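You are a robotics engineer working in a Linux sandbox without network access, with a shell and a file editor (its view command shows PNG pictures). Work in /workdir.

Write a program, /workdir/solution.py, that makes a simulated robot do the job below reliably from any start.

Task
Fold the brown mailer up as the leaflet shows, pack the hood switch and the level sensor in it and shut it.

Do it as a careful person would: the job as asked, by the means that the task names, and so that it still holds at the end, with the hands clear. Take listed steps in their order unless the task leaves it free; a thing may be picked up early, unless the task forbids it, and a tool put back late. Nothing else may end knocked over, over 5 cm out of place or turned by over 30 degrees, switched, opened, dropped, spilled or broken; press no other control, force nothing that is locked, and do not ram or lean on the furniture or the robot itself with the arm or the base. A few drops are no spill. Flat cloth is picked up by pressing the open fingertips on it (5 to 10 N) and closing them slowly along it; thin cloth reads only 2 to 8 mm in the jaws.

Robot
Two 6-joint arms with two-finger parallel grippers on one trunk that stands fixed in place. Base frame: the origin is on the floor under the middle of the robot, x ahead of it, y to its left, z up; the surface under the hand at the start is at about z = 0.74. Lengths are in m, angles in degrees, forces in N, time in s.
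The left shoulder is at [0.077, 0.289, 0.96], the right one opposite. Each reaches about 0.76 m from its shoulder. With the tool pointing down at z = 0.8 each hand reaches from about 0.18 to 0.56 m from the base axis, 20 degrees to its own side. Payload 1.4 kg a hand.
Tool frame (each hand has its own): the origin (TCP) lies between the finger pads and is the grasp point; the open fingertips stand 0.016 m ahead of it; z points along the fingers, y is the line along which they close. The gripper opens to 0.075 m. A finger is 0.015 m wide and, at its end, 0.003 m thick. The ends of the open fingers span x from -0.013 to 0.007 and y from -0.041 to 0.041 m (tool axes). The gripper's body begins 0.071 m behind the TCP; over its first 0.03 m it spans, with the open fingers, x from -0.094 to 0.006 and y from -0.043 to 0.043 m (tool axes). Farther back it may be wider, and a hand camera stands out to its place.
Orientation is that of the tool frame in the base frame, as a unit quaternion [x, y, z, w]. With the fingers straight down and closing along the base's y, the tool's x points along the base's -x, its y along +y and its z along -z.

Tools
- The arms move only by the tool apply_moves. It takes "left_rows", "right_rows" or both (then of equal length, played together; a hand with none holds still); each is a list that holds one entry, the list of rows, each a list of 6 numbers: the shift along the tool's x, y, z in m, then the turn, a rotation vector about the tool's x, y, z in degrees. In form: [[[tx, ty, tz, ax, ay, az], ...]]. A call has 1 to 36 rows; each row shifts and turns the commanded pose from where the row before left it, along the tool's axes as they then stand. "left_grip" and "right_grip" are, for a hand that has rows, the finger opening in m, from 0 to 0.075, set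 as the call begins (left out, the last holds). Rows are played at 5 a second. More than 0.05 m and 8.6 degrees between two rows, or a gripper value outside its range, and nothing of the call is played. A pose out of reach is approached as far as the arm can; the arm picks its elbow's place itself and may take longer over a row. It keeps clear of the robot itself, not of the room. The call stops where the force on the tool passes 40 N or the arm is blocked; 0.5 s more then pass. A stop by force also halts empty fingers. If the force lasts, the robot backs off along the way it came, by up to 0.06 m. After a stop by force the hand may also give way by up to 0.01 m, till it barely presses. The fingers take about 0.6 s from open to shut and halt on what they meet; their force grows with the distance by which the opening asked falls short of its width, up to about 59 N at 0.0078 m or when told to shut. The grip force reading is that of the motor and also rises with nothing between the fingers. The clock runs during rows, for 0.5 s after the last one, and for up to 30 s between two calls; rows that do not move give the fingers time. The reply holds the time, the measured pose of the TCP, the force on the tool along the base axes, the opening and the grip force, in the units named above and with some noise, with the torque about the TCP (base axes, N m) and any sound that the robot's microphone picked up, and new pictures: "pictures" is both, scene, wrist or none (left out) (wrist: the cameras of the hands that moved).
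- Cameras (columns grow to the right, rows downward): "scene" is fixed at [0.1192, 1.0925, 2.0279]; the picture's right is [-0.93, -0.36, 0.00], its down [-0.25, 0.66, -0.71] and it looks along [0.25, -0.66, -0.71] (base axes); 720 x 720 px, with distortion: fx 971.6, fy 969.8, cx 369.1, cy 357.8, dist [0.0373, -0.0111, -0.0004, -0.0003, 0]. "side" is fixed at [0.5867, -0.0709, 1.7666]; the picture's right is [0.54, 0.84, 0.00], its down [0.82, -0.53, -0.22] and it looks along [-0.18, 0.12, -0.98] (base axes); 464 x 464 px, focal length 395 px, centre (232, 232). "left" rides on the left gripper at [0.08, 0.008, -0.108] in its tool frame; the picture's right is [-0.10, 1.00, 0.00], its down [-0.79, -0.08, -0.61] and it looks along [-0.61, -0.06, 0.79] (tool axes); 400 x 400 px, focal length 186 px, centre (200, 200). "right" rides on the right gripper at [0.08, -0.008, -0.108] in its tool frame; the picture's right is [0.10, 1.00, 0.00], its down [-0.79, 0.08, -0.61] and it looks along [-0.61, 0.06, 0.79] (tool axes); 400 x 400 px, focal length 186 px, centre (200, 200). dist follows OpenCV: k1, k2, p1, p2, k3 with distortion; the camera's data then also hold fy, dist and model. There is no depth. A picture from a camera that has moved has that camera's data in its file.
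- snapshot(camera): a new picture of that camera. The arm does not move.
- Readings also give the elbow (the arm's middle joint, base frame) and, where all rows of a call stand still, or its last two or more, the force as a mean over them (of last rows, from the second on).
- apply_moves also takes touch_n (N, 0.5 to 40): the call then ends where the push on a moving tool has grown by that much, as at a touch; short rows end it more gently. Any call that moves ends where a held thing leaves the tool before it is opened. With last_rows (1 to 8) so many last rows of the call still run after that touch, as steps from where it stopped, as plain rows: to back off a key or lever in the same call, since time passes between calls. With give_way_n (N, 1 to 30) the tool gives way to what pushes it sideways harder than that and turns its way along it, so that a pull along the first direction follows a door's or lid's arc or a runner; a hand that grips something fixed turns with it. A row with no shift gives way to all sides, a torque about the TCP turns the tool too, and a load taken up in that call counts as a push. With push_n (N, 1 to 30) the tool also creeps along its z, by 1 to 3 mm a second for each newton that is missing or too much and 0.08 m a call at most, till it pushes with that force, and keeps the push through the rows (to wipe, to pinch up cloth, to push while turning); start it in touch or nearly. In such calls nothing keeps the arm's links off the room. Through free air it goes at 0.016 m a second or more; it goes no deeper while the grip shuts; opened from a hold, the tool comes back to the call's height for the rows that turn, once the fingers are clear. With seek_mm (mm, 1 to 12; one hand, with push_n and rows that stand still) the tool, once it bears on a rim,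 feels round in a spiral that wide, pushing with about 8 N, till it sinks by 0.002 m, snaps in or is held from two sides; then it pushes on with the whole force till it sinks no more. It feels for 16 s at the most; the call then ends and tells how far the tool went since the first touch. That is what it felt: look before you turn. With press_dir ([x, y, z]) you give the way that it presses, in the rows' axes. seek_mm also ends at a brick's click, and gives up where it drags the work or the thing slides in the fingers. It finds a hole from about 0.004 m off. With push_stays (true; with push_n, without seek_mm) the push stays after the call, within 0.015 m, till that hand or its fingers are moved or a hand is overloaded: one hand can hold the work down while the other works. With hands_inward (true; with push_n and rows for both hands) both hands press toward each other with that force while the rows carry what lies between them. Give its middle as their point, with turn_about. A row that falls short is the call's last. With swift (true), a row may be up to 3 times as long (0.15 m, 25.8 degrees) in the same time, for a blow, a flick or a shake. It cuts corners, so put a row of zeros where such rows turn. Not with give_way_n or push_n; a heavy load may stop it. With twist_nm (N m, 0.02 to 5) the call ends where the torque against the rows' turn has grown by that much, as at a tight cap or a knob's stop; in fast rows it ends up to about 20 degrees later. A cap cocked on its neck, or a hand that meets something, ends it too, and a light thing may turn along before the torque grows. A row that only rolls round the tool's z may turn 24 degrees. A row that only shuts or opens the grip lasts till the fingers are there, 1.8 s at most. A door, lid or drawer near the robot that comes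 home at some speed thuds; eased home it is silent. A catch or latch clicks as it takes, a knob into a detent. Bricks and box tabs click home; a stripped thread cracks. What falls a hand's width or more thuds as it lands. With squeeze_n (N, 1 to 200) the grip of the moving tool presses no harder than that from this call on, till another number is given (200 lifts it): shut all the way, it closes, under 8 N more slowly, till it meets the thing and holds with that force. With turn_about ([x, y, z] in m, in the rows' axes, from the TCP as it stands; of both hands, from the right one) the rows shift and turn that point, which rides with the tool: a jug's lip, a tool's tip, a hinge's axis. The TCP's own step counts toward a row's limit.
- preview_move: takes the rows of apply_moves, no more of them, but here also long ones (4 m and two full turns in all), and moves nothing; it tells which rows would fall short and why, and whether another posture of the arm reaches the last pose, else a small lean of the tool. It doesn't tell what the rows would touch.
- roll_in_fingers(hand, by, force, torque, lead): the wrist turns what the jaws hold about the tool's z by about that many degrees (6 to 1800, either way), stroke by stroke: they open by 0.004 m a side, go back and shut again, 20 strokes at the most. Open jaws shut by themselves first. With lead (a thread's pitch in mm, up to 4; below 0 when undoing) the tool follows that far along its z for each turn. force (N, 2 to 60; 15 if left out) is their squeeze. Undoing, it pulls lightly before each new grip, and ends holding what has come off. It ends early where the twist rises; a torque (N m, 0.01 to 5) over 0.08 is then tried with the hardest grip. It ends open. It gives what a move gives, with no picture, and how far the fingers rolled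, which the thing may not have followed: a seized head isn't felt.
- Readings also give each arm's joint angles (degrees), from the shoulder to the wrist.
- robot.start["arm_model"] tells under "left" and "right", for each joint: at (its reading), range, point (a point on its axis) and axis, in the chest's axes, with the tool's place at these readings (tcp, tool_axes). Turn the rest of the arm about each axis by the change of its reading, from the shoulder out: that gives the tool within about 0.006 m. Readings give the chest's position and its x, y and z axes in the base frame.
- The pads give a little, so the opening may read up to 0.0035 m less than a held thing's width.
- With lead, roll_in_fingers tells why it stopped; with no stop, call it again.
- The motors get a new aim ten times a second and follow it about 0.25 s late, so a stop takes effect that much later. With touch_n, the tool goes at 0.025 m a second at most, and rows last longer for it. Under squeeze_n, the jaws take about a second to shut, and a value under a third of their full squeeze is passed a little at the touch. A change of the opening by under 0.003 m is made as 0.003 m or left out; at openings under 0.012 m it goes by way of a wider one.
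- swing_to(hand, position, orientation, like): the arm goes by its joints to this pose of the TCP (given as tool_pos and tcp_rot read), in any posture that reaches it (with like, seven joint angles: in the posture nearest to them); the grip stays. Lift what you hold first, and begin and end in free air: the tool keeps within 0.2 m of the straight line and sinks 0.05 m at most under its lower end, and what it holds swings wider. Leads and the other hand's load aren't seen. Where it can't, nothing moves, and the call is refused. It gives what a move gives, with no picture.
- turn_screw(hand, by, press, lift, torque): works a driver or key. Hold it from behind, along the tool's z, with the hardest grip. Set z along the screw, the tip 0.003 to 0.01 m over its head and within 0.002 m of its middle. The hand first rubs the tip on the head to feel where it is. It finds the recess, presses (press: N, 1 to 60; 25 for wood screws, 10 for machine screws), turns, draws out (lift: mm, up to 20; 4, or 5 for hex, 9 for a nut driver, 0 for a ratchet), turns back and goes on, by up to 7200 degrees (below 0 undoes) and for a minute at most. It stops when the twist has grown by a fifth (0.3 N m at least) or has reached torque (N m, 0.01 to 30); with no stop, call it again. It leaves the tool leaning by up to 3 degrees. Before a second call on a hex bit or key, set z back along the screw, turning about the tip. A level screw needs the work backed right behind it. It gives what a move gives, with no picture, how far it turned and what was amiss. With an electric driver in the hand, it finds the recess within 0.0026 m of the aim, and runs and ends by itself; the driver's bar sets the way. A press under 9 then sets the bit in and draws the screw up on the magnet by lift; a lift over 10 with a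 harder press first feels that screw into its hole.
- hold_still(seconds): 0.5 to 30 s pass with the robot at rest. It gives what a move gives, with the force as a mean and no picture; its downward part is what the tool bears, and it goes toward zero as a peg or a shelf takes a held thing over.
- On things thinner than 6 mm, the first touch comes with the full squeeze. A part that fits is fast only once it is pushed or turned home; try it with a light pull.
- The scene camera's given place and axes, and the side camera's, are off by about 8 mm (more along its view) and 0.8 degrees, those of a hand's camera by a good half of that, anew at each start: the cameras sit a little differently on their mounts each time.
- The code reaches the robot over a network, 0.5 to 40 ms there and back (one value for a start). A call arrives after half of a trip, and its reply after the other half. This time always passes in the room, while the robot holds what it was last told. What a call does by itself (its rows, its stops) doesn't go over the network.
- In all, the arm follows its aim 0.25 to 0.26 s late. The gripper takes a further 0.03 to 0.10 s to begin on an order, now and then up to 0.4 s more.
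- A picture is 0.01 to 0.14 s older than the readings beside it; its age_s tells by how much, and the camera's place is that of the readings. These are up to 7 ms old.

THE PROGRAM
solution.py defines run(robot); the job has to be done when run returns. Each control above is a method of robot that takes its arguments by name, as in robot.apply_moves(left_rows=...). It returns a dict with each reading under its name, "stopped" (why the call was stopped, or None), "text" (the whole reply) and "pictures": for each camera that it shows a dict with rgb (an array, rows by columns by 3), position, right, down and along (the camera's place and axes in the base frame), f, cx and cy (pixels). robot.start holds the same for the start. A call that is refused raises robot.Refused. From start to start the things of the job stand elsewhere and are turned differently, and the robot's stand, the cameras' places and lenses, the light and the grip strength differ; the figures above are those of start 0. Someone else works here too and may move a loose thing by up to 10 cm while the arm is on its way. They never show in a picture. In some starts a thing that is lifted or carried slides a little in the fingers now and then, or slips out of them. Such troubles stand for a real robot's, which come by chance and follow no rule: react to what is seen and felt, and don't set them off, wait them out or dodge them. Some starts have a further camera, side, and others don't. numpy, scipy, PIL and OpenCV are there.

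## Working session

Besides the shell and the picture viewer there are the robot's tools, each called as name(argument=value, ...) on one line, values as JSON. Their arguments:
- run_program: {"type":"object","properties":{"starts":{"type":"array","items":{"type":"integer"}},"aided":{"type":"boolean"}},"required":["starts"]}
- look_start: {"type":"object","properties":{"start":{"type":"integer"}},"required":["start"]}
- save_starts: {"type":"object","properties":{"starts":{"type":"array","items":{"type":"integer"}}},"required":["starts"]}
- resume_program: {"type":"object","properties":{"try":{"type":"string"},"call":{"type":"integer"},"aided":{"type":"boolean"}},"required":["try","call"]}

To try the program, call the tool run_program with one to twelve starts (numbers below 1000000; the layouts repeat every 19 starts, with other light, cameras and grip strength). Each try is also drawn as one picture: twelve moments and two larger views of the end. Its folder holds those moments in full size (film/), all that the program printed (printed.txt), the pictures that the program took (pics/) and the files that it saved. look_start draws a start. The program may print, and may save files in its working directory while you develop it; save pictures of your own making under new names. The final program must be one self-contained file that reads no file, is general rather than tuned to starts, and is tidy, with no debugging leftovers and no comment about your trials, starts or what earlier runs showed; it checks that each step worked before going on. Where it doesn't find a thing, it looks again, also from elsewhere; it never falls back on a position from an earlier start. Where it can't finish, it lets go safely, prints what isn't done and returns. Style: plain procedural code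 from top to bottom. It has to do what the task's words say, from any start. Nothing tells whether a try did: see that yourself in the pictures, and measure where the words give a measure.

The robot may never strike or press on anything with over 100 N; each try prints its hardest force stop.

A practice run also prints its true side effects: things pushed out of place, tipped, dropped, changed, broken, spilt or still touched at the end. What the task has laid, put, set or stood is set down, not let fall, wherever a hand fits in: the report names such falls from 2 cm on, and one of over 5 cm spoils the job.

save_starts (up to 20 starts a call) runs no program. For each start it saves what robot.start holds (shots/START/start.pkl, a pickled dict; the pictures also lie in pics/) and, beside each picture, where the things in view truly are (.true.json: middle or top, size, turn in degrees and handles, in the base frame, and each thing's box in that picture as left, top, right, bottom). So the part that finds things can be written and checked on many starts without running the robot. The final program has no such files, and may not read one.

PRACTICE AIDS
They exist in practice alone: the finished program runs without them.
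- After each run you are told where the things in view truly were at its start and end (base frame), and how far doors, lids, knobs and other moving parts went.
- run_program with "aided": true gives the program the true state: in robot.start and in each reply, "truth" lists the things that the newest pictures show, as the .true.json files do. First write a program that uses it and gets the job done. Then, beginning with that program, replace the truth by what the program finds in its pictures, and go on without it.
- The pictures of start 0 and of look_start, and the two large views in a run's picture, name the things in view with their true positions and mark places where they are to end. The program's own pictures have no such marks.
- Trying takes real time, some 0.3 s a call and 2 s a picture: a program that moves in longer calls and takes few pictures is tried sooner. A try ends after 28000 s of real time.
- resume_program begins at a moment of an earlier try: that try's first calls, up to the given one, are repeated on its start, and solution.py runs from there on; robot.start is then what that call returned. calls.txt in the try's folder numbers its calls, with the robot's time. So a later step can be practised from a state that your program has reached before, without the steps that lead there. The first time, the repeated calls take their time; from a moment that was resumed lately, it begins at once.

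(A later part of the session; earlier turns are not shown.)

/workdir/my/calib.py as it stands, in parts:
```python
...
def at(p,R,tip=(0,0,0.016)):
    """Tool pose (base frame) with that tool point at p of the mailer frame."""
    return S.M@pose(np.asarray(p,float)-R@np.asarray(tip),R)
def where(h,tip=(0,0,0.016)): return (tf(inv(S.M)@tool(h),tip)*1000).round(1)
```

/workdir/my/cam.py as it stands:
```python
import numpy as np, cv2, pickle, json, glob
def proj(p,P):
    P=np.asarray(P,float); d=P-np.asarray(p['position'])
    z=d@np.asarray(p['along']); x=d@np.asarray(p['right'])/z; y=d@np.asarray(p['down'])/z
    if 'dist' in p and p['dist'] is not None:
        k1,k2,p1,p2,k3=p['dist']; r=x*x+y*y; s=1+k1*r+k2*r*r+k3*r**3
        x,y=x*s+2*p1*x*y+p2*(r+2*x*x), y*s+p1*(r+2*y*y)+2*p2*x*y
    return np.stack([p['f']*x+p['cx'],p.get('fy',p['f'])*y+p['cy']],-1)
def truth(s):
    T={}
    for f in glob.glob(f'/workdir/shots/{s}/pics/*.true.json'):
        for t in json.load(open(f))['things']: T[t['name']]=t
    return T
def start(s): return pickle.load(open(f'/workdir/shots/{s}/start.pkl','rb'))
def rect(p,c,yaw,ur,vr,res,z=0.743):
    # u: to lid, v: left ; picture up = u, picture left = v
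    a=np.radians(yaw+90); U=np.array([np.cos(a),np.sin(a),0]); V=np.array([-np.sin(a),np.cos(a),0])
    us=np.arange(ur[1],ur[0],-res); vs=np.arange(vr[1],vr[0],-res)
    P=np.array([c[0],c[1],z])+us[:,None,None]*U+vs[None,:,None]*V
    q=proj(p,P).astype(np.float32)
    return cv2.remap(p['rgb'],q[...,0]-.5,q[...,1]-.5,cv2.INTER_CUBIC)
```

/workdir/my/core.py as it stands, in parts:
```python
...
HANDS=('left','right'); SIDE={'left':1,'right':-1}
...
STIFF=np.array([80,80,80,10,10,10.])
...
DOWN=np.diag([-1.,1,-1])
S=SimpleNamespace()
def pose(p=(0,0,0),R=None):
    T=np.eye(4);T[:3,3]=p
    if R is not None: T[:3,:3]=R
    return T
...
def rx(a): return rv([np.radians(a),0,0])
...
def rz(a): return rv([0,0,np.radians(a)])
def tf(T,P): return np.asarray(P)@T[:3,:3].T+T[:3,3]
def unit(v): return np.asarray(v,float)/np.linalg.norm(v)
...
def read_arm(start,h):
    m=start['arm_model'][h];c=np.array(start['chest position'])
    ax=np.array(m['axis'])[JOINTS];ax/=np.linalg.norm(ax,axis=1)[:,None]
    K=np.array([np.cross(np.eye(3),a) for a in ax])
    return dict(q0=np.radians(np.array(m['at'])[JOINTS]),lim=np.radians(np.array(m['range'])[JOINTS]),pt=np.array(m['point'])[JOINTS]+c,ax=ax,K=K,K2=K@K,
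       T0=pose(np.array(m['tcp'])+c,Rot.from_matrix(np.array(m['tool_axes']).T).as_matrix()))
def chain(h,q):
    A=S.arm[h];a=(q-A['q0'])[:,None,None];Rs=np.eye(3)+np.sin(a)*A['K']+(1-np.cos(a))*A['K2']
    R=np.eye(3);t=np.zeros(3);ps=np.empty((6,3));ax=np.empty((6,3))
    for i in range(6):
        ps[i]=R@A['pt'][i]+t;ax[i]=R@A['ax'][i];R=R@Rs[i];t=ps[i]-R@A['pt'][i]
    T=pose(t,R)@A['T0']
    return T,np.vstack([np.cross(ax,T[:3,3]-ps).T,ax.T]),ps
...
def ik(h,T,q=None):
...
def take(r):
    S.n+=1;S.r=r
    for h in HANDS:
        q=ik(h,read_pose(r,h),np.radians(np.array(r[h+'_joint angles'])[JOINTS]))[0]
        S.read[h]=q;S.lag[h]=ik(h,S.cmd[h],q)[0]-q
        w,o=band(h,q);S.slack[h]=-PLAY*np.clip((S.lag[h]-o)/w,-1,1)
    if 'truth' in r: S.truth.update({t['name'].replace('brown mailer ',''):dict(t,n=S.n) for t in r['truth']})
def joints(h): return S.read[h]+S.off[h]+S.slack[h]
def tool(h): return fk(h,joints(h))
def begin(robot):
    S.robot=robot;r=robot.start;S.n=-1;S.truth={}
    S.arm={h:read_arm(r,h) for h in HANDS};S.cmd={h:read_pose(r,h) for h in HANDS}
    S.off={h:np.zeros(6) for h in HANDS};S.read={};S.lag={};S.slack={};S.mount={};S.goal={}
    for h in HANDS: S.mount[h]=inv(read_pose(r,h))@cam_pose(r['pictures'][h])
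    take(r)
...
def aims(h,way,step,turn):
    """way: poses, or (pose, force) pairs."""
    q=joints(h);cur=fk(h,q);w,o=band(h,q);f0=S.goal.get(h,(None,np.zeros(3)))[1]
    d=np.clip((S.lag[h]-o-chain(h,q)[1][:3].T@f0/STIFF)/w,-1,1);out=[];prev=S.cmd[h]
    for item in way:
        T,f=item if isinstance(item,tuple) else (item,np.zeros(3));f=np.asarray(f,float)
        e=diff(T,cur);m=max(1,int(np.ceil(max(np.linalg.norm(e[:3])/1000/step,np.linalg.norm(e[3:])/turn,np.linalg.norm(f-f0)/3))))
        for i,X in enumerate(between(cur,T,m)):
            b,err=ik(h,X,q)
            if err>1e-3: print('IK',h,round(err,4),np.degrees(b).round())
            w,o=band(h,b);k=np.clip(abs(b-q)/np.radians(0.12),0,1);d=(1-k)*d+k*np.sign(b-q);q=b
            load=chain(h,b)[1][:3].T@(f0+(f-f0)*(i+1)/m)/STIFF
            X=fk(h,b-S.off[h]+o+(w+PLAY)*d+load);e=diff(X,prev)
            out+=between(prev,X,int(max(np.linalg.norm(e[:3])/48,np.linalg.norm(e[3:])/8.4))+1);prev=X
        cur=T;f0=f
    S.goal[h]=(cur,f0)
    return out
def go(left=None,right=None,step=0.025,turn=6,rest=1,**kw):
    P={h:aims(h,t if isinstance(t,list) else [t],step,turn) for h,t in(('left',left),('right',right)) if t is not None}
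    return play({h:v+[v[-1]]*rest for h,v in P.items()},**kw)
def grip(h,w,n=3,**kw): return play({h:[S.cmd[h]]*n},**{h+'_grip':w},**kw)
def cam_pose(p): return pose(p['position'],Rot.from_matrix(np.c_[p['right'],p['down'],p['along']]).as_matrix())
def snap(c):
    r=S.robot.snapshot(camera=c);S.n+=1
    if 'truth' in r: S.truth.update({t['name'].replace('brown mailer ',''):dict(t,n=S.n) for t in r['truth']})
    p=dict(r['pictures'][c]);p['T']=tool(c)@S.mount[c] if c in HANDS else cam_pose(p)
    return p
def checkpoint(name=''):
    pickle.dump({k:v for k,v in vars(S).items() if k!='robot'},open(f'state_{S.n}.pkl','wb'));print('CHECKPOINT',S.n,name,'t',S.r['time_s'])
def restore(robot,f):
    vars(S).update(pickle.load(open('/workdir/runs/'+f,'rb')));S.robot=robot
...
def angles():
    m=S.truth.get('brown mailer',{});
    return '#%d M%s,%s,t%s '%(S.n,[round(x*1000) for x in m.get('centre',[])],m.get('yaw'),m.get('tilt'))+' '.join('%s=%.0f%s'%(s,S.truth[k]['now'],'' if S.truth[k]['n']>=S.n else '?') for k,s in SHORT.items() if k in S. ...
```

View /workdir/my/a.png

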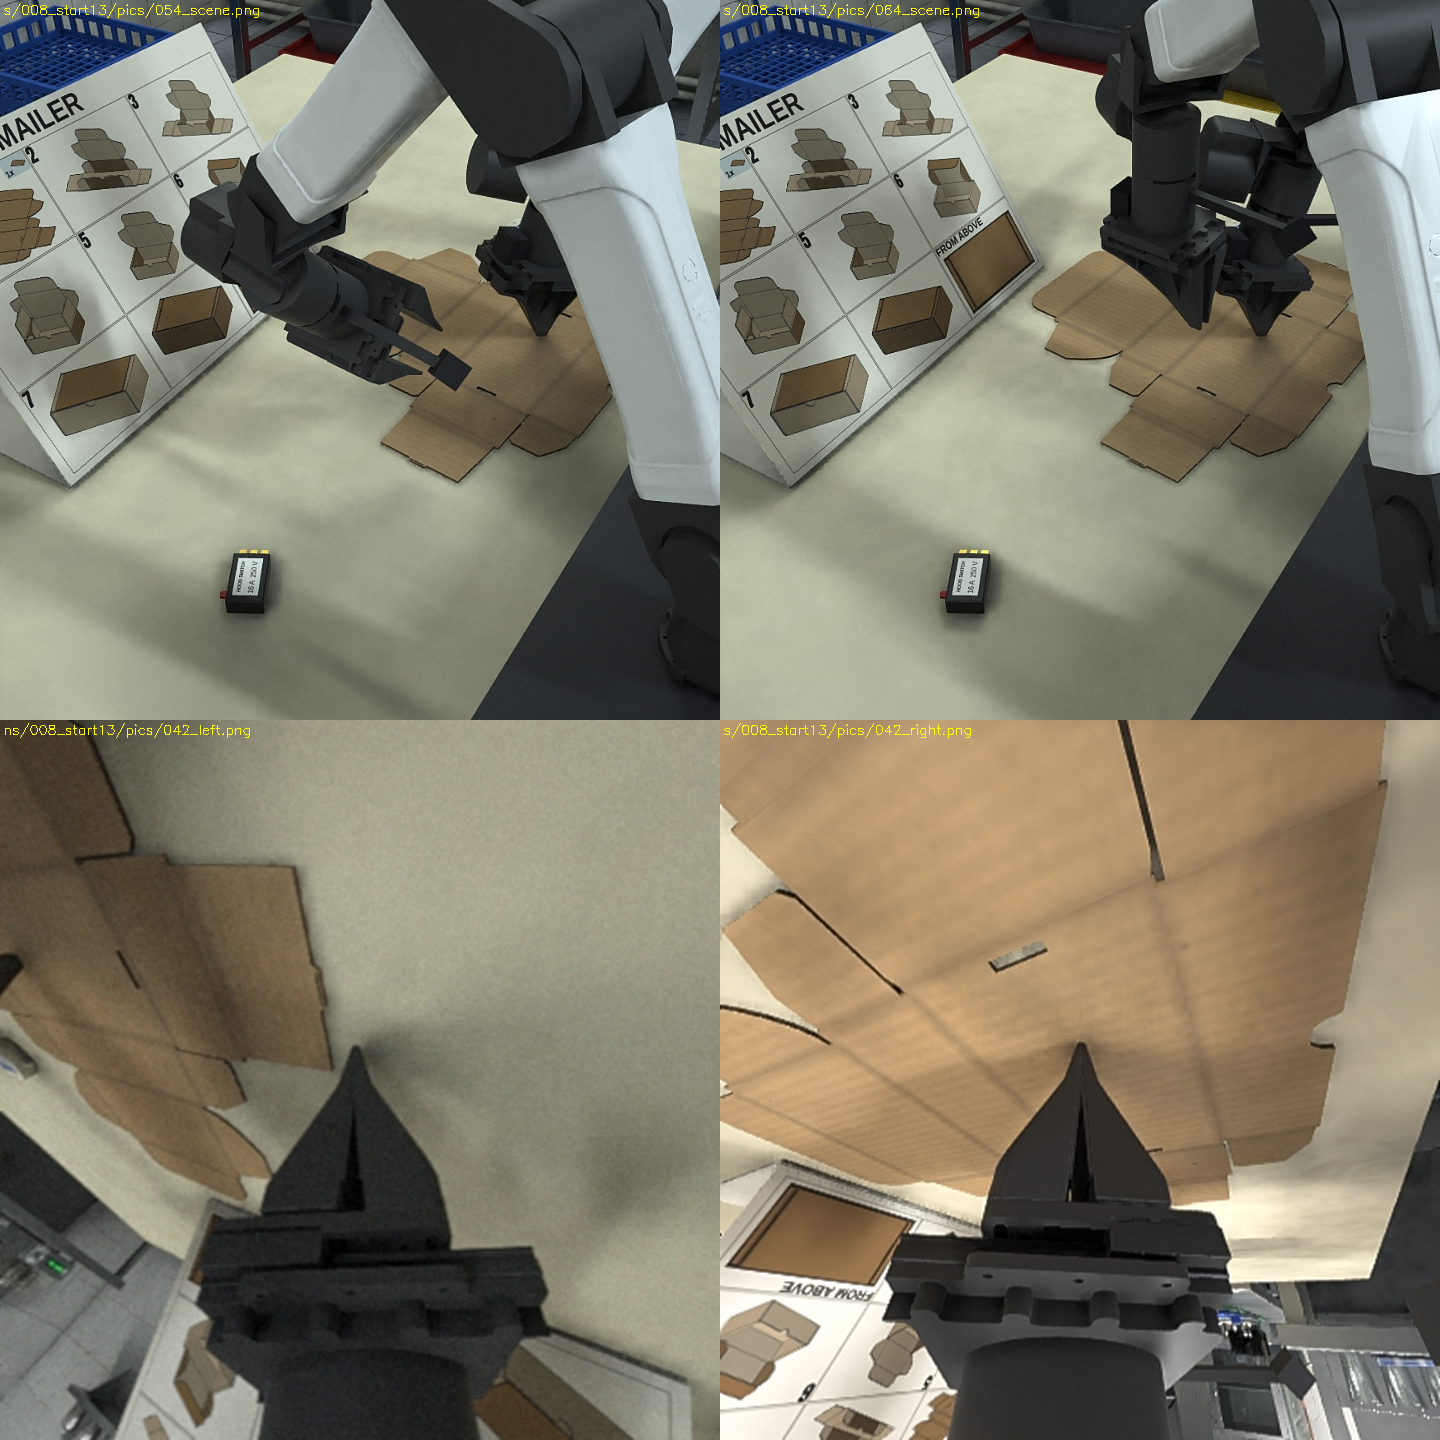

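```bash
cd /workdir && python3 - <<'E'
import re
s=open('my/core.py').read()
s=s.replace("f0=S.goal.get(h,(None,np.zeros(3)))[1]","f0=S.goal.get(h,(None,np.zeros(6)))[1];f0=np.r_[f0,np.zeros(6-len(f0))]")
s=s.replace("chain(h,q)[1][:3].T@f0/STIFF","chain(h,q)[1].T@f0/STIFF")
s=s.replace("(item,np.zeros(3));f=np.asarray(f,float)","(item,np.zeros(6));f=np.r_[f,np.zeros(6-len(f))]")
s=s.replace("load=chain(h,b)[1][:3].T@","load=chain(h,b)[1].T@")
open('my/core.py','w').write(s)
s=open('my/calib.py').read()
s+='''
def push(p,R,tip,f):
    """Pose with a force (mailer frame) that acts at that tool point."""
    T=at(p,R,tip);F=S.M[:3,:3]@np.asarray(f,float)
    return T,np.r_[F,np.cross(T[:3,:3]@np.asarray(tip),F)]
def state(h): return 'w%.1f f%.1f'%(S.r[h+'_gripper_width']*1000,S.r[h+'_gripper_force'])
'''
open('my/calib.py','w').write(s)
E
cat > solution.py <<'E'
import sys; sys.path.insert(0,'/workdir/my')
from calib import *
def run(robot):
    restore(robot,'006_start13/state_24.pkl')
    h='left';w=.069;u=.025
    tip=(0,-w/2,.016);out=(0,w/2,.016)
    R=rx(-2)@DOWN
    go(left=at([u,.140,.04],R,tip),left_grip=w)
    go(left=at([u,.140,.006],R,tip),step=.008);print(where(h,tip),where(h,out))
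    go(left=push([u,.140,.0028],R,tip,[0,0,-6]),step=.003);print(where(h,tip),where(h,out),angles())
    checkpoint('pressed')
    grip(h,0.055,n=8,squeeze_n=3);print(state(h),angles())
    w=S.r['left_gripper_width'];tip=(0,-w/2,.016);out=(0,w/2,.016);p=where(h,tip)/1000;p[2]=.0028;print(where(h,tip),where(h,out))
    snap('left')
    for a in(5,15,30,45):
        go(left=push(p,rx(a)@DOWN,tip,[0,0,-6]),turn=3);print(a,where(h,tip),where(h,out),state(h),angles())
    snap('left');snap('scene')
    grip(h,0.075,n=6);print(state(h),angles())
    go(left=at(p+[0,-.02,.03],rx(45)@DOWN,tip));print(angles())
    for t in(1,3,10): take(robot.hold_still(seconds=t));print(angles())
    snap('scene');snap('left')
E
```

```text
(no output)
```

resume_program(try="runs/006_start13", call=24, aided=true)

```text
start 13: the program ran to its end; ended at 71 s after 18 calls; force stops 0; side effects: none; picture: runs/009_start13/film.png
truly, at the start (base frame, m): brown mailer middle [0.34, -0.037, 0.741], turned -93.0 degrees; hood switch middle [0.396, 0.359, 0.748], turned -58.0 degrees; brown mailer inside top [0.344, -0.037, 0.743], turned -93.0 degrees; level sensor middle [0.442, -0.24, 0.748], turned -94.0 degrees; brown mailer right wall top middle [0.332, -0.184, 0.741], turned to -0.0 degrees (shut 90.0, open 0.0); brown mailer right outer wall middle [0.334, -0.153, 0.741], turned to -0.0 degrees (shut 90.0, open 0.0); brown mailer right inner wall middle [0.331, -0.214, 0.741], turned to -0.0 degrees (shut 90.0, open 0.0); brown mailer right back ear middle [0.409, -0.147, 0.741], turned to 0.0 degrees (shut 90.0, open 0.0); brown mailer right front ear middle [0.259, -0.139, 0.741], turned to -0.0 degrees (shut 90.0, open 0.0); brown mailer right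 lid wing middle [0.486, -0.142, 0.741], turned to 0.0 degrees (shut 90.0, open 0.0); brown mailer back wall middle [0.417, -0.041, 0.741], turned to -0.0 degrees (shut 90.0, open 0.0); brown mailer left front ear middle [0.271, 0.073, 0.741], turned to -0.0 degrees (shut 90.0, open 0.0); brown mailer front wall middle [0.264, -0.033, 0.741], turned to 0.0 degrees (shut 90.0, open 0.0); brown mailer left outer wall middle [0.346, 0.079, 0.741], turned to -0.0 degrees (shut 90.0, open 0.0); brown mailer left wall top middle [0.348, 0.11, 0.741], turned to -0.0 degrees (shut 90.0, open 0.0); brown mailer left inner wall middle [0.349, 0.139, 0.741], turned to -0.0 degrees (shut 90.0, open 0.0)
truly, at the end (base frame, m): brown mailer middle [0.35, -0.076, 0.742], turned -98.0 degrees; hood switch middle [0.396, 0.359, 0.748], turned -58.0 degrees; brown mailer inside top [0.354, -0.076, 0.743], turned -98.0 degrees; level sensor middle [0.442, -0.24, 0.748], turned -94.0 degrees; brown mailer left wall top middle [0.37, 0.07, 0.742], turned to 0.3 degrees (shut 90.0, open 0.0); brown mailer left outer wall middle [0.366, 0.039, 0.742], turned to -0.0 degrees (shut 90.0, open 0.0); brown mailer left inner wall middle [0.374, 0.099, 0.742], turned to -0.1 degrees (shut 90.0, open 0.0); brown mailer left back ear middle [0.439, 0.019, 0.742], turned to 0.0 degrees (shut 90.0, open 0.0); brown mailer left front ear middle [0.29, 0.039, 0.742], turned to 0.0 degrees (shut 90.0, open 0.0); brown mailer left lid wing middle [0.513, 0.0, 0.742], turned to 0.0 degrees (shut 90.0, open 0.0); brown mailer back wall middle [0.426, -0.086, 0.742], turned to -0.0 degrees (shut 90.0, open 0.0); brown mailer front wall middle [0.275, -0.066, 0.742], turned to -0.0 degrees (shut 90.0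, open 0.0); brown mailer lid middle [0.5, -0.096, 0.742], turned to -0.0 degrees (shut 90.0, open 0.0); brown mailer right inner wall middle [0.327, -0.251, 0.742], turned to 0.0 degrees (shut 90.0, open 0.0); brown mailer right wall top middle [0.331, -0.221, 0.742], turned to 0.0 degrees (shut 90.0, open 0.0); brown mailer tuck flap middle [0.571, -0.105, 0.742], turned to 0.0 degrees (shut 90.0, open 0.0)
truly, parts that move: brown mailer right wall top turns from 90 (shut) to 0 (open) degrees: -0 at the start, -0 to -0 on the way, 0 at the end; brown mailer right outer wall turns from 90 (shut) to 0 (open) degrees: -0 at the start, -0 to -0 on the way, -0 at the end; brown mailer right inner wall turns from 90 (shut) to 0 (open) degrees: -0 at the start, -0 to -0 on the way, 0 at the end; brown mailer right back ear turns from 90 (shut) to 0 (open) degrees: 0 at the start, 0 to 0 on the way, 0 at the end; brown mailer right front ear turns from 90 (shut) to 0 (open) degrees: -0 at the start, -0 to -0 on the way, -0 at the end; brown mailer right lid wing turns from 90 (shut) to 0 (open) degrees: 0 at the start, 0 to 0 on the way, 0 at the end; brown mailer back wall turns from 90 (shut) to 0 (open) degrees: -0 at the start, -0 to -0 on the way, -0 at the end; brown mailer left front ear turns from 90 (shut) to 0 (open) degrees: -0 at the start, -0 to -0 on the way, 0 at the end
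[ 24.8 139.8   4.9] [ 24.6 208.7   2.4]
[ 24.1 141.4   1.5] [ 24.  210.3  -0.7] #27 M[340, -37, 742],-93.0,t0 
CHECKPOINT 27 pressed t 37.5
w63.7 f1.9 #28 M[340, -36, 742],-93.0,t0 
[ 24.3 142.6   1.4] [ 24.2 206.3  -1. ]
5 [ 24.3 142.2   1.6] [ 24.3 205.7   7.3] w60.1 f3.9 #30 M[340, -37, 742],-93.0,t0 lt=4 li=4
15 [ 23.7 143.    1.4] [ 23.9 204.4  18.3] w55.8 f0.0 #31 M[340, -38, 742],-93.0,t0 
30 [ 23.5 143.9   2.1] [ 23.8 198.8  34.5] w55.4 f0.1 #32 M[340, -38, 742],-93.0,t0 
45 [ 23.3 144.5   2.6] [ 23.7 189.3  47.9] w55.4 f0.1 #33 M[340, -38, 742],-93.0,t0 
w74.5 f0.0 #36 M[340, -38, 742],-93.0,t0 
IK left 0.0181 [ 42.  72.  49.  88. 124.  49.]
IK left 0.0362 [ 43.  72.  46.  88. 124.  49.]
IK left 0.0589 [ 43.  74.  40.  88. 123.  50.]
#37 M[350, -76, 742],-98.0,t0 
#38 M[350, -76, 742],-98.0,t0 
#39 M[350, -76, 742],-98.0,t0 
#40 M[350, -76, 742],-98.0,t0
```

```bash
cd /workdir && cat > solution.py <<'E'
import sys; sys.path.insert(0,'/workdir/my')
from calib import *
def run(robot):
    restore(robot,'009_start13/state_27.pkl')
    h='left';w=.069;u=.025
    tip=(0,-w/2,.016);out=(0,w/2,.016)
    R=rx(-2)@DOWN
    go(left=push([u,.140,.002],R,tip,[0,0,-14]),step=.003);print(where(h,tip),where(h,out),angles())
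    grip(h,0.050,n=8,squeeze_n=8);print(state(h),angles())
    w=S.r['left_gripper_width'];tip=(0,-w/2,.016);out=(0,w/2,.016);p=where(h,tip)/1000;p[2]=.002;print(where(h,tip),where(h,out))
    snap('left')
    for a in(3,6,10,15,20,30,40):
        go(left=push(p,rx(a)@DOWN,tip,[0,0,-14]),turn=2);print(a,where(h,tip),where(h,out),state(h),angles())
        if a in (10,40): snap('left')
    snap('scene')
    grip(h,0.075,n=6);print(state(h),angles())
    go(left=at(p+[0,0,.01],rx(35)@DOWN,tip));print(angles())
    for t in(1,3,10): take(robot.hold_still(seconds=t));print(angles())
    snap('scene');snap('left')
E
```

```text
(no output)
```

resume_program(try="runs/009_start13", call=27, aided=true)

```text
start 13: the program ran to its end; ended at 76 s after 20 calls; force stops 0; side effects: none; picture: runs/010_start13/film.png
truly, at the start (base frame, m): brown mailer middle [0.34, -0.037, 0.741], turned -93.0 degrees; hood switch middle [0.396, 0.359, 0.748], turned -58.0 degrees; brown mailer inside top [0.344, -0.037, 0.743], turned -93.0 degrees; level sensor middle [0.442, -0.24, 0.748], turned -94.0 degrees; brown mailer right wall top middle [0.332, -0.184, 0.741], turned to -0.0 degrees (shut 90.0, open 0.0); brown mailer right outer wall middle [0.334, -0.153, 0.741], turned to -0.0 degrees (shut 90.0, open 0.0); brown mailer right inner wall middle [0.331, -0.214, 0.741], turned to -0.0 degrees (shut 90.0, open 0.0); brown mailer right back ear middle [0.409, -0.147, 0.741], turned to 0.0 degrees (shut 90.0, open 0.0); brown mailer right front ear middle [0.259, -0.139, 0.741], turned to -0.0 degrees (shut 90.0, open 0.0); brown mailer right lid wing middle [0.486, -0.142, 0.741], turned to 0.0 degrees (shut 90.0, open 0.0); brown mailer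 back wall middle [0.417, -0.041, 0.741], turned to -0.0 degrees (shut 90.0, open 0.0); brown mailer left front ear middle [0.271, 0.073, 0.741], turned to -0.0 degrees (shut 90.0, open 0.0); brown mailer front wall middle [0.264, -0.033, 0.741], turned to 0.0 degrees (shut 90.0, open 0.0); brown mailer left outer wall middle [0.346, 0.079, 0.741], turned to -0.0 degrees (shut 90.0, open 0.0); brown mailer left wall top middle [0.348, 0.11, 0.741], turned to -0.0 degrees (shut 90.0, open 0.0); brown mailer left inner wall middle [0.349, 0.139, 0.741], turned to -0.0 degrees (shut 90.0, open 0.0)
truly, at the end (base frame, m): brown mailer middle [0.34, -0.043, 0.742], turned -93.0 degrees; hood switch middle [0.396, 0.359, 0.748], turned -58.0 degrees; brown mailer inside top [0.344, -0.044, 0.743], turned -93.0 degrees; level sensor middle [0.442, -0.24, 0.748], turned -94.0 degrees; brown mailer left inner wall middle [0.349, 0.132, 0.749], turned to 16.6 degrees (shut 90.0, open 0.0); brown mailer left wall top middle [0.348, 0.103, 0.742], turned to -0.1 degrees (shut 90.0, open 0.0); brown mailer left outer wall middle [0.346, 0.072, 0.742], turned to 0.0 degrees (shut 90.0, open 0.0); brown mailer left back ear middle [0.421, 0.059, 0.742], turned to 0.1 degrees (shut 90.0, open 0.0); brown mailer left front ear middle [0.271, 0.066, 0.742], turned to 0.0 degrees (shut 90.0, open 0.0); brown mailer left lid wing middle [0.497, 0.046, 0.742], turned to 0.0 degrees (shut 90.0, open 0.0); brown mailer back wall middle [0.417, -0.047, 0.742], turned to -0.0 degrees (shut 90.0, open 0.0); brown mailer front wall middle [0.264, -0.04, 0.742], turned to 0.0 degrees (shut 90.0, open 0.0); brown mailer lid middle [0.492, -0.051, 0.742], turned to 0.0 degrees (shut 90.0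, open 0.0); brown mailer right inner wall middle [0.332, -0.22, 0.742], turned to -0.0 degrees (shut 90.0, open 0.0); brown mailer right wall top middle [0.333, -0.19, 0.742], turned to 0.0 degrees (shut 90.0, open 0.0); brown mailer tuck flap middle [0.563, -0.054, 0.742], turned to -0.0 degrees (shut 90.0, open 0.0)
truly, parts that move: brown mailer right wall top turns from 90 (shut) to 0 (open) degrees: -0 at the start, -0 to -0 on the way, 0 at the end; brown mailer right outer wall turns from 90 (shut) to 0 (open) degrees: -0 at the start, -0 to -0 on the way, -0 at the end; brown mailer right inner wall turns from 90 (shut) to 0 (open) degrees: -0 at the start, -0 to -0 on the way, -0 at the end; brown mailer right back ear turns from 90 (shut) to 0 (open) degrees: 0 at the start, 0 to 0 on the way, 0 at the end; brown mailer right front ear turns from 90 (shut) to 0 (open) degrees: -0 at the start, -0 to -0 on the way, -0 at the end; brown mailer right lid wing turns from 90 (shut) to 0 (open) degrees: 0 at the start, 0 to 0 on the way, 0 at the end; brown mailer back wall turns from 90 (shut) to 0 (open) degrees: -0 at the start, -0 to -0 on the way, -0 at the end; brown mailer left front ear turns from 90 (shut) to 0 (open) degrees: -0 at the start, -0 to -0 on the way, 0 at the end
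[ 23.7 140.5   0.6] [ 23.8 209.5  -1.4] #28 M[340, -37, 742],-93.0,t0 
w61.6 f11.5 #29 M[340, -37, 742],-93.0,t0 lt=1
[ 23.6 142.5   0.7] [ 24.  204.1  -1.6]
3 [ 23.4 142.9   1. ] [ 23.8 204.5   4.3] w61.2 f10.2 #31 M[340, -37, 742],-93.0,t0 lt=3 li=3
6 [ 23.4 142.7   1.2] [ 23.7 204.    7.5] w61.2 f10.1 #32 M[340, -37, 742],-93.0,t0 lt=5 li=5
10 [ 23.7 142.7   1.5] [ 24.  203.4  12. ] w60.8 f8.6 #33 M[340, -37, 742],-93.0,t0 lt=7 li=7
15 [ 23.4 142.6   1.7] [ 23.8 202.2  17.4] w60.8 f7.6 #35 M[340, -37, 742],-93.0,t0 lt=10 li=10
20 [ 23.6 142.2   1.8] [ 24.1 200.3  22.4] w60.5 f6.1 #36 M[340, -37, 742],-93.0,t0 lt=12 li=13
30 [ 23.9 142.9   1.5] [ 24.4 196.2  32.4] w56.9 f4.9 #37 M[340, -38, 742],-93.0,t0 lt=14 li=20
40 [ 23.7 143.3  -0.4] [ 24.1 190.2  39.6] w50.4 f3.7 #38 M[340, -40, 742],-93.0,t0 lt=2 li=42
w73.8 f0.0 #41 M[340, -40, 742],-93.0,t0 li=17
#42 M[340, -43, 742],-93.0,t0 li=17
#43 M[340, -43, 742],-93.0,t0 li=17
#44 M[340, -43, 742],-93.0,t0 li=17
#45 M[340, -43, 742],-93.0,t0 li=17
```

```bash
cd /workdir && cat > my/top.py <<'E'
import sys; sys.path.insert(0,'/workdir/my')
from cam import *
ims=[]
for s in range(19):
    st=start(s);T=truth(s);res=0.003
    xs=np.arange(.9,0,-res);ys=np.arange(.55,-.55,-res)
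    P=np.stack([xs[:,None]+0*ys,0*xs[:,None]+ys,.742+0*xs[:,None]*ys],-1)
    p=st['pictures']['side'];q=proj(p,P).astype(np.float32)
    im=cv2.remap(p['rgb'],q[...,0]-.5,q[...,1]-.5,cv2.INTER_CUBIC)[...,::-1].copy()
    f=lambda x,y:(int((.55-y)/res),int((.9-x)/res))
    for y in(.3,-.3): cv2.circle(im,f(.06,y),int(.49/res),(0,255,0),1)
    m=T['brown mailer'];cv2.putText(im,'%d (%.2f,%.2f) %d'%(s,*m['centre'][:2],m['yaw']+90),(3,15),0,.5,(0,255,255),2)
    ims.append(im)
ims.append(ims[0]*0)
cv2.imwrite('/workdir/my/a.png',np.vstack([np.hstack(ims[i:i+4]) for i in range(0,20,4)]))
E
python3 my/top.py
```

```text
(no output)
```

View /workdir/my/a.png

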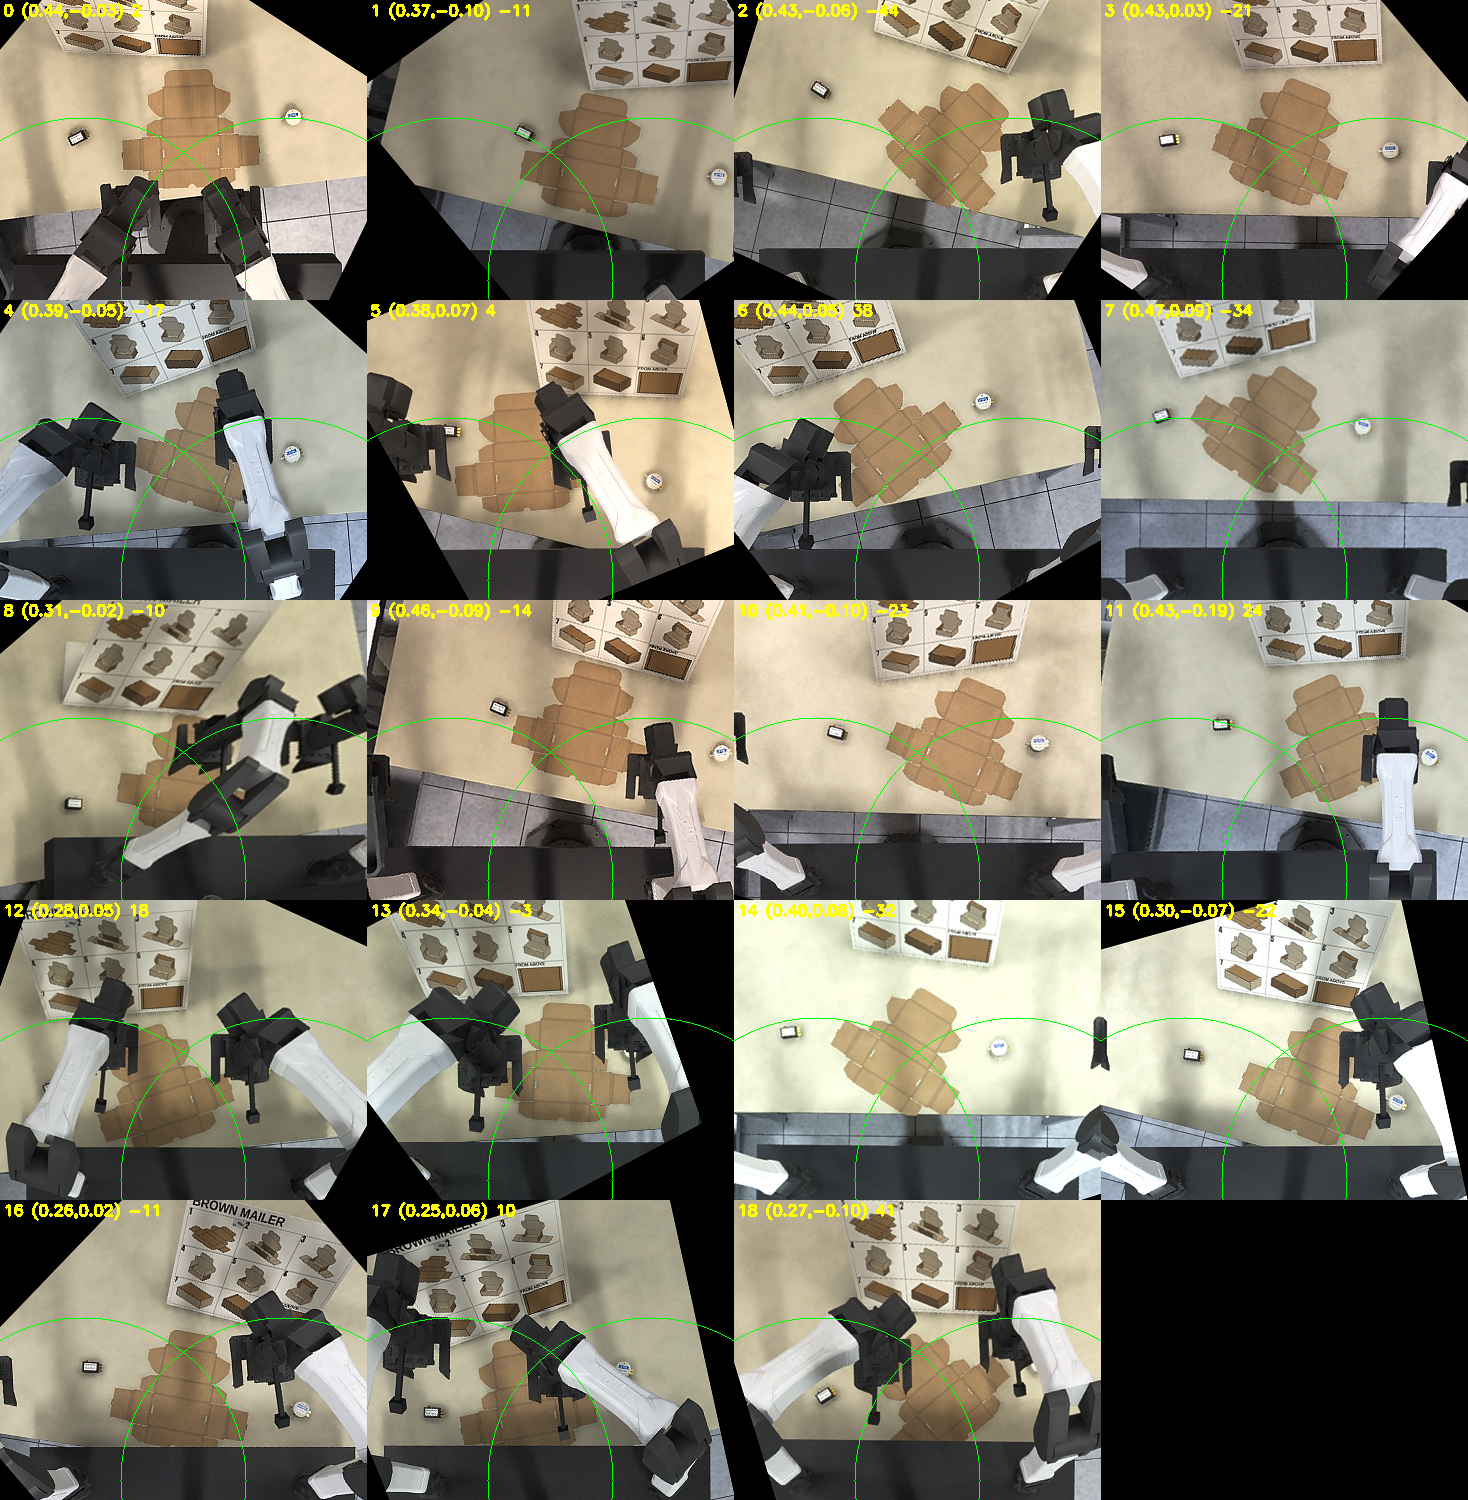

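```bash
cd /workdir && python3 - <<'E'
s=open('my/core.py').read()
s=s.replace("""    if 'truth' in r: S.truth.update({t['name'].replace('brown mailer ',''):dict(t,n=S.n) for t in r['truth']})
def joints""","""    if 'truth' in r: S.truth.update({t['name'].replace('brown mailer ',''):dict(t,n=S.n) for t in r['truth']})
    if S.n>0: keep()
def keep():
    import os;os.makedirs('st',exist_ok=True)
    d={k:v for k,v in vars(S).items() if k!='robot'};d['r']={k:v for k,v in S.r.items() if k not in('pictures','truth')}
    pickle.dump(d,open(f'st/{S.n}.pkl','wb'))
def joints""")
s=s.replace("""if c in HANDS else cam_pose(p)
    return p""","""if c in HANDS else cam_pose(p)
    keep()
    return p""")
open('my/core.py','w').write(s)
E
cat > my/feas.py <<'E'
import sys; sys.path.insert(0,'/workdir/my')
from calib import *
import cam
st=cam.start(13);S.arm={h:read_arm(st,h) for h in HANDS}
def hand_pts(w):
    P=[]
    for s in(-1,1):
        for d in(0,.02,.05,.087):
            for x in(.006,.006-.008-.75*d):
                for y in(0,min(.003+.33*d,.021)): P.append([x,s*(w/2+y),.016-d])
    P+=[[x,y,z] for x in(-.094,.006) for y in(-.043,.043) for z in(-.071,-.10)]
    P+=[[.08+x,y,-.108+z] for x in(-.015,.02) for y in(-.025,.025) for z in(-.02,.015)]
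    P+=[[-.044+x,y,z] for x in(-.035,.035) for y in(-.035,.035) for z in(-.15,-.2)]
    return np.array(P)
def margin(h,T,q=None):
    q,e=ik(h,T,q)
    if e>5e-4: return -100*e*10,q
    L=S.arm[h]['lim'];return np.degrees(np.minimum(q-L[:,0],L[:,1]-q)).min(),q
def frame(y,z): y=unit(y);z=unit(z);return np.c_[np.cross(y,z),y,z]
if __name__=='__main__':
    print(np.degrees(S.arm['left']['lim']).round())
    for name,hu,sg in(('front',-.049,-1),('back',.049,1)):
      for kind,angs in(('straddle',(0,20,42)),('pinch',(48,85,120))):
        for x in(.27,.33,.39):
            S.M=pose([x,0,.74]);out=[]
            for h in('left',):
                for v in ((.06,0,-.06) if name=='front' else (.093,-.093) if kind=='straddle' else (.07,)):
                    for fl in(1,-1):
                        ok=[]
                        for t in range(-60,61,15):
                            m=[];q=None
                            for a in angs:
                                c,s=np.cos(np.radians(a)),np.sin(np.radians(a));d=np.array([sg*c,0,s]);n=np.array([-sg*s,0,c]);e=np.array([0,-1.,0])
                                ct,st_=np.cos(np.radians(t)),np.sin(np.radians(t))
                                if kind=='straddle': R=frame(fl*d,-n*ct+e*st_);w=.058;T=at(np.array([hu,v,.002])+d*.027,R)
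                                else: R=frame(fl*n,-d*ct+e*st_);w=.003;T=at(np.array([hu,v,.002])+d*.025,R)
                                mm,q=margin(h,T,q);P=tf(T,hand_pts(w));z=P[hand_pts(w)[:,2]<0,2].min()-.74
                                m.append(mm if z>.004 else -9)
                            if min(m)>1: ok.append('%d:%.0f'%(t,min(m)))
                        if ok: out.append('v%.2f %s[%s]'%(v,'camL' if (R[1,0]>0) else 'camR',' '.join(ok)))
            print(name,kind,x,' | '.join(out))
E
python3 my/feas.py
```

```text
[[-148.  173.]
 [ -88.  118.]
 [   2.  175.]
 [ -88.   88.]
 [   2.  178.]
 [-118.  118.]]
front straddle 0.27 v0.06 camL[-15:7 0:20 15:33 30:22] | v0.00 camL[0:13 15:32 30:34] | v-0.06 camL[0:2 15:28 30:38]
front straddle 0.33 v0.06 camL[0:8 15:21 30:33] | v0.00 camL[15:18 30:37] | v-0.06 camL[15:12 30:38]
front straddle 0.39 v0.06 camL[15:6 30:20] | v0.00 camL[30:21] | v-0.06 camL[30:19]
front pinch 0.27 v0.06 camL[-15:13 0:27 15:24 30:8] | v0.00 camL[-15:2 0:21 15:38 30:22 45:10] | v-0.06 camL[0:10 15:35 30:37 45:24]
front pinch 0.33 v0.06 camL[-15:2 0:16 15:24 30:11] | v0.00 camL[0:8 15:27 30:24 45:12] | v-0.06 camL[15:21 30:38 45:25]
front pinch 0.39 v0.06 camL[0:2 15:17 30:17 45:10] | v0.06 camR[30:3] | v0.00 camL[15:12 30:29 45:19] | v-0.06 camL[30:29 45:29]
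back straddle 0.27 v0.09 camL[-15:37 0:38 15:24 30:14] | v0.09 camR[15:2] | v-0.09 camL[0:20 15:49 30:53]
back straddle 0.33 v0.09 camL[-15:30 0:45 15:33 30:25] | v0.09 camR[15:7] | v-0.09 camL[15:38 30:60]
back straddle 0.39 v0.09 camL[-15:17 0:35 15:44 30:37] | v0.09 camR[0:4 15:10] | v-0.09 camL[30:49]
back pinch 0.27 v0.07 camR[30:2] | v0.07 camL[15:3 30:16 45:12]
back pinch 0.33 v0.07 camR[30:7] | v0.07 camL[45:12]
back pinch 0.39 
```

```bash
cd /workdir && cat >> my/calib.py <<'E'
def frame(y,z): y=unit(y);z=unit(z);return np.c_[np.cross(y,z),y,z]
def cs(a): return np.cos(np.radians(a)),np.sin(np.radians(a))
def wrench(T,F=(0,0,0),tip=(0,0,0),M=(0,0,0)):
    F=S.M[:3,:3]@np.asarray(F,float)
    return T,np.r_[F,np.cross(T[:3,:3]@np.asarray(tip,float),F)+S.M[:3,:3]@np.asarray(M,float)]
def true_M():
    m=S.truth['brown mailer'];return pose([*m['centre'][:2],S.M[2,3]],rz(m['yaw']+90))
def felt(h): return 'F%s M%s'%(np.round(S.r[h+'_contact_force'],1),np.round(S.r[h+'_moment'],2))
E
cat > solution.py <<'E'
import sys; sys.path.insert(0,'/workdir/my')
from calib import *
def run(robot):
    restore(robot,'006_start13/state_24.pkl')
    h='left';w=.066;v=.04;t=25;sg=-1;e=np.array([0,-1.,0])
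    def dn(a): c,s=cs(a);return np.array([sg*c,0,s]),np.array([-sg*s,0,c])
    ct,st=cs(t)
    def Rs(a): d,n=dn(a);return frame(d,-n*ct+e*st)
    print('cam dir',Rs(0)[:,0])
    tip=(.004,-w/2,.016);out=(.004,w/2,.016);p=np.array([-.0425,v,.002])
    go(left=at(p+[0,0,.05],Rs(-2),tip),left_grip=w,step=.035,turn=8)
    go(left=at(p+[0,0,.004],Rs(-2),tip),step=.008);print(where(h,tip),where(h,out))
    go(left=push(p,Rs(-2),tip,[0,0,-18]),step=.003);print(where(h,tip),where(h,out),angles())
    grip(h,0.045,n=8,squeeze_n=12);print(state(h),angles())
    w=S.r['left_gripper_width'];tip=(.004,-w/2,.016);out=(.004,w/2,.016);p=where(h,tip)/1000;p[2]=.002;print(where(h,tip),where(h,out))
    for a in(5,10,20,30,40,50):
        go(left=wrench(at(p,Rs(a),tip),[0,0,-18],tip,[0,min(a/25,1)*.3,0]),turn=3);print(a,where(h,tip),where(h,out),state(h),felt(h),angles())
        if a in (10,50): snap('left')
    snap('scene')
    grip(h,0.075,n=6,squeeze_n=200);print(state(h),angles())
    go(left=at(p+[0.01,0,.02],Rs(45),tip));print(angles())
    go(left=at(p+[0.01,0,.07],Rs(0),tip));print(angles())
    snap('left')
E
```

```text
(no output)
```

resume_program(try="runs/006_start13", call=24, aided=true)

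```text
start 13: the program ran to its end; ended at 53 s after 17 calls; force stops 0; side effects: returns box front is still touched; picture: runs/011_start13/film.png
truly, at the start (base frame, m): brown mailer middle [0.34, -0.037, 0.741], turned -93.0 degrees; hood switch middle [0.396, 0.359, 0.748], turned -58.0 degrees; brown mailer inside top [0.344, -0.037, 0.743], turned -93.0 degrees; level sensor middle [0.442, -0.24, 0.748], turned -94.0 degrees; brown mailer right wall top middle [0.332, -0.184, 0.741], turned to -0.0 degrees (shut 90.0, open 0.0); brown mailer right outer wall middle [0.334, -0.153, 0.741], turned to -0.0 degrees (shut 90.0, open 0.0); brown mailer right inner wall middle [0.331, -0.214, 0.741], turned to -0.0 degrees (shut 90.0, open 0.0); brown mailer right back ear middle [0.409, -0.147, 0.741], turned to 0.0 degrees (shut 90.0, open 0.0); brown mailer right front ear middle [0.259, -0.139, 0.741], turned to -0.0 degrees (shut 90.0, open 0.0); brown mailer right lid wing middle [0.486, -0.142, 0.741], turned to 0.0 degrees (shut 90.0, open 0.0); brown mailer back wall middle [0.417, -0.041, 0.741], turned to -0.0 degrees (shut 90.0, open 0.0); brown mailer left front ear middle [0.271, 0.073, 0.741], turned to -0.0 degrees (shut 90.0, open 0.0); brown mailer front wall middle [0.264, -0.033, 0.741], turned to 0.0 degrees (shut 90.0, open 0.0); brown mailer left outer wall middle [0.346, 0.079, 0.741], turned to -0.0 degrees (shut 90.0, open 0.0); brown mailer left wall top middle [0.348, 0.11, 0.741], turned to -0.0 degrees (shut 90.0, open 0.0); brown mailer left inner wall middle [0.349, 0.139, 0.741], turned to -0.0 degrees (shut 90.0, open 0.0)
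truly, at the end (base frame, m): brown mailer middle [0.332, -0.032, 0.742], turned -93.0 degrees; hood switch middle [0.396, 0.359, 0.748], turned -58.0 degrees; brown mailer inside top [0.336, -0.032, 0.743], turned -93.0 degrees; level sensor middle [0.442, -0.24, 0.748], turned -94.0 degrees; brown mailer left front ear middle [0.262, 0.077, 0.742], turned to 0.1 degrees (shut 90.0, open 0.0); brown mailer front wall middle [0.256, -0.028, 0.741], turned to 0.0 degrees (shut 90.0, open 0.0); brown mailer left outer wall middle [0.338, 0.084, 0.742], turned to 0.1 degrees (shut 90.0, open 0.0); brown mailer left wall top middle [0.339, 0.114, 0.742], turned to -0.0 degrees (shut 90.0, open 0.0); brown mailer left inner wall middle [0.341, 0.144, 0.742], turned to -0.0 degrees (shut 90.0, open 0.0); brown mailer right front ear middle [0.252, -0.135, 0.742], turned to 0.1 degrees (shut 90.0, open 0.0); brown mailer left back ear middle [0.412, 0.07, 0.742], turned to 0.0 degrees (shut 90.0, open 0.0); brown mailer back wall middle [0.409, -0.036, 0.742], turned to -0.0 degrees (shut 90.0, open 0.0); brown mailer right outer wall middle [0.326, -0.148, 0.742], turned to 0.1 degrees (shut 90.0, open 0.0); brown mailer right wall top middle [0.325, -0.179, 0.742], turned to 0.0 degrees (shut 90.0, open 0.0); brown mailer right back ear middle [0.402, -0.142, 0.742], turned to 0.1 degrees (shut 90.0, open 0.0); brown mailer right inner wall middle [0.323, -0.209, 0.742], turned to 0.0 degrees (shut 90.0, open 0.0)
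truly, parts that move: brown mailer right wall top turns from 90 (shut) to 0 (open) degrees: -0 at the start, -0 to -0 on the way, 0 at the end; brown mailer right outer wall turns from 90 (shut) to 0 (open) degrees: -0 at the start, -0 to 0.1 on the way, 0.1 at the end; brown mailer right inner wall turns from 90 (shut) to 0 (open) degrees: -0 at the start, -0 to -0 on the way, 0 at the end; brown mailer right back ear turns from 90 (shut) to 0 (open) degrees: 0 at the start, 0 to 0.1 on the way, 0.1 at the end; brown mailer right front ear turns from 90 (shut) to 0 (open) degrees: -0 at the start, -0 to 0.1 on the way, 0.1 at the end; brown mailer right lid wing turns from 90 (shut) to 0 (open) degrees: 0 at the start, 0 to 0 on the way, 0 at the end; brown mailer back wall turns from 90 (shut) to 0 (open) degrees: -0 at the start, -0 to -0 on the way, -0 at the end; brown mailer left front ear turns from 90 (shut) to 0 (open) degrees: -0 at the start, -0 to 0.1 on the way, 0.1 at the end
1.3    8. ] w44.6 f0.0 F[-3.3  1.4 21.3] M[-0.12 -0.62  0.05] #32 M[332, -36, 742],-93.0,t0 
IK left 0.0027 [ 37.  32. 134.   9.  63. 118.]
IK left 0.005 [ 36.  33. 132.  12.  62. 118.]
IK left 0.0072 [ 36.  34. 130.  15.  61. 118.]
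IK left 0.0092 [ 35.  35. 128.  18.  59. 118.]
IK left 0.0111 [ 35.  36. 127.  21.  58. 118.]
IK left 0.0129 [ 35.  37. 125.  24.  57. 118.]
IK left 0.0145 [ 34.  38. 123.  27.  56. 118.]
IK left 0.016 [ 34.  39. 121.  30.  55. 118.]
IK left 0.0173 [ 33.  40. 120.  33.  54. 118.]
STOPPED 33 None ['left hand out of reach, approached as far as the arm can: row 2 (row 2: joint 6 at its end (1 is at the shoulder); short by 0.026 m and 7.0 degrees)']
30 [-77.9  47.6  -0.3] [-123.1   54.4    5.2] w44.6 f0.0 F[-2.5 -1.5 21.5] M[-0.24 -0.67  0.01] #33 M[332, -36, 742],-93.0,t0 
IK left 0.0013 [ 36.  34. 131.  13.  61. 118.]
IK left 0.002 [ 35.  35. 129.  17.  59. 118.]
IK left 0.0026 [ 35.  36. 127.  20.  58. 118.]
IK left 0.003 [ 34.  38. 125.  24.  57. 118.]
IK left 0.0032 [ 34.  39. 123.  27.  56. 118.]
IK left 0.0033 [ 33.  40. 121.  30.  55. 118.]
IK left 0.0033 [ 33.  42. 118.  34.  54. 118.]
IK left 0.0032 [ 33.  43. 116.  37.  53. 118.]
IK left 0.0029 [ 32.  45. 114.  40.  52. 118.]
IK left 0.0024 [ 32.  46. 112.  44.  51. 118.]
IK left 0.0018 [ 31.  48. 110.  47.  50. 118.]
STOPPED 34 None ['left hand out of reach, approached as far as the arm can: row 1 (row 1: joint 6 at its end (1 is at the shoulder); short by 0.008 m and 2.0 degrees)']
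40 [-78.5  48.2  -1.2] [-123.6   55.     5.5] w44.6 f0.0 F[-3.7 -5.3 22.7] M[-0.28 -0.7  -0.07] #34 M[332, -36, 742],-93.0,t0 
STOPPED 35 None ['left hand out of reach, approached as far as the arm can: row 2 (row 2: joint 6 at its end (1 is at the shoulder); short by 0.024 m and 7.0 degrees)']
50 [-79.   53.2  -1.6] [-124.    59.7    6.1] w44.6 f0.1 F[-4.7 -8.8 25.1] M[-0.39 -0.72 -0.15] #35 M[332, -32, 742],-93.0,t0 
w74.2 f0.1 #38 M[332, -32, 742],-93.0,t0 
STOPPED 39 None ['left hand out of reach, approached as far as the arm can: row 1 (row 1: joint 6 at its end (1 is at the shoulder); short by 0.009 m and 3.0 degrees)']
#39 M[332, -32, 742],-93.0,t0 
IK left 0.0061 [ 36.  26. 137.  11.  62. 118.]
IK left 0.0255 [ 38.  19. 140.  11.  66. 118.]
IK left 0.0435 [ 41.  12. 141.  11.  70. 118.]
STOPPED 40 None ['left hand out of reach, approached as far as the arm can: row 1 (row 1: joint 6 at its end (1 is at the shoulder); short by 0.026 m and 7.0 degrees)']
#40 M[332, -32, 742],-93.0,t0
```

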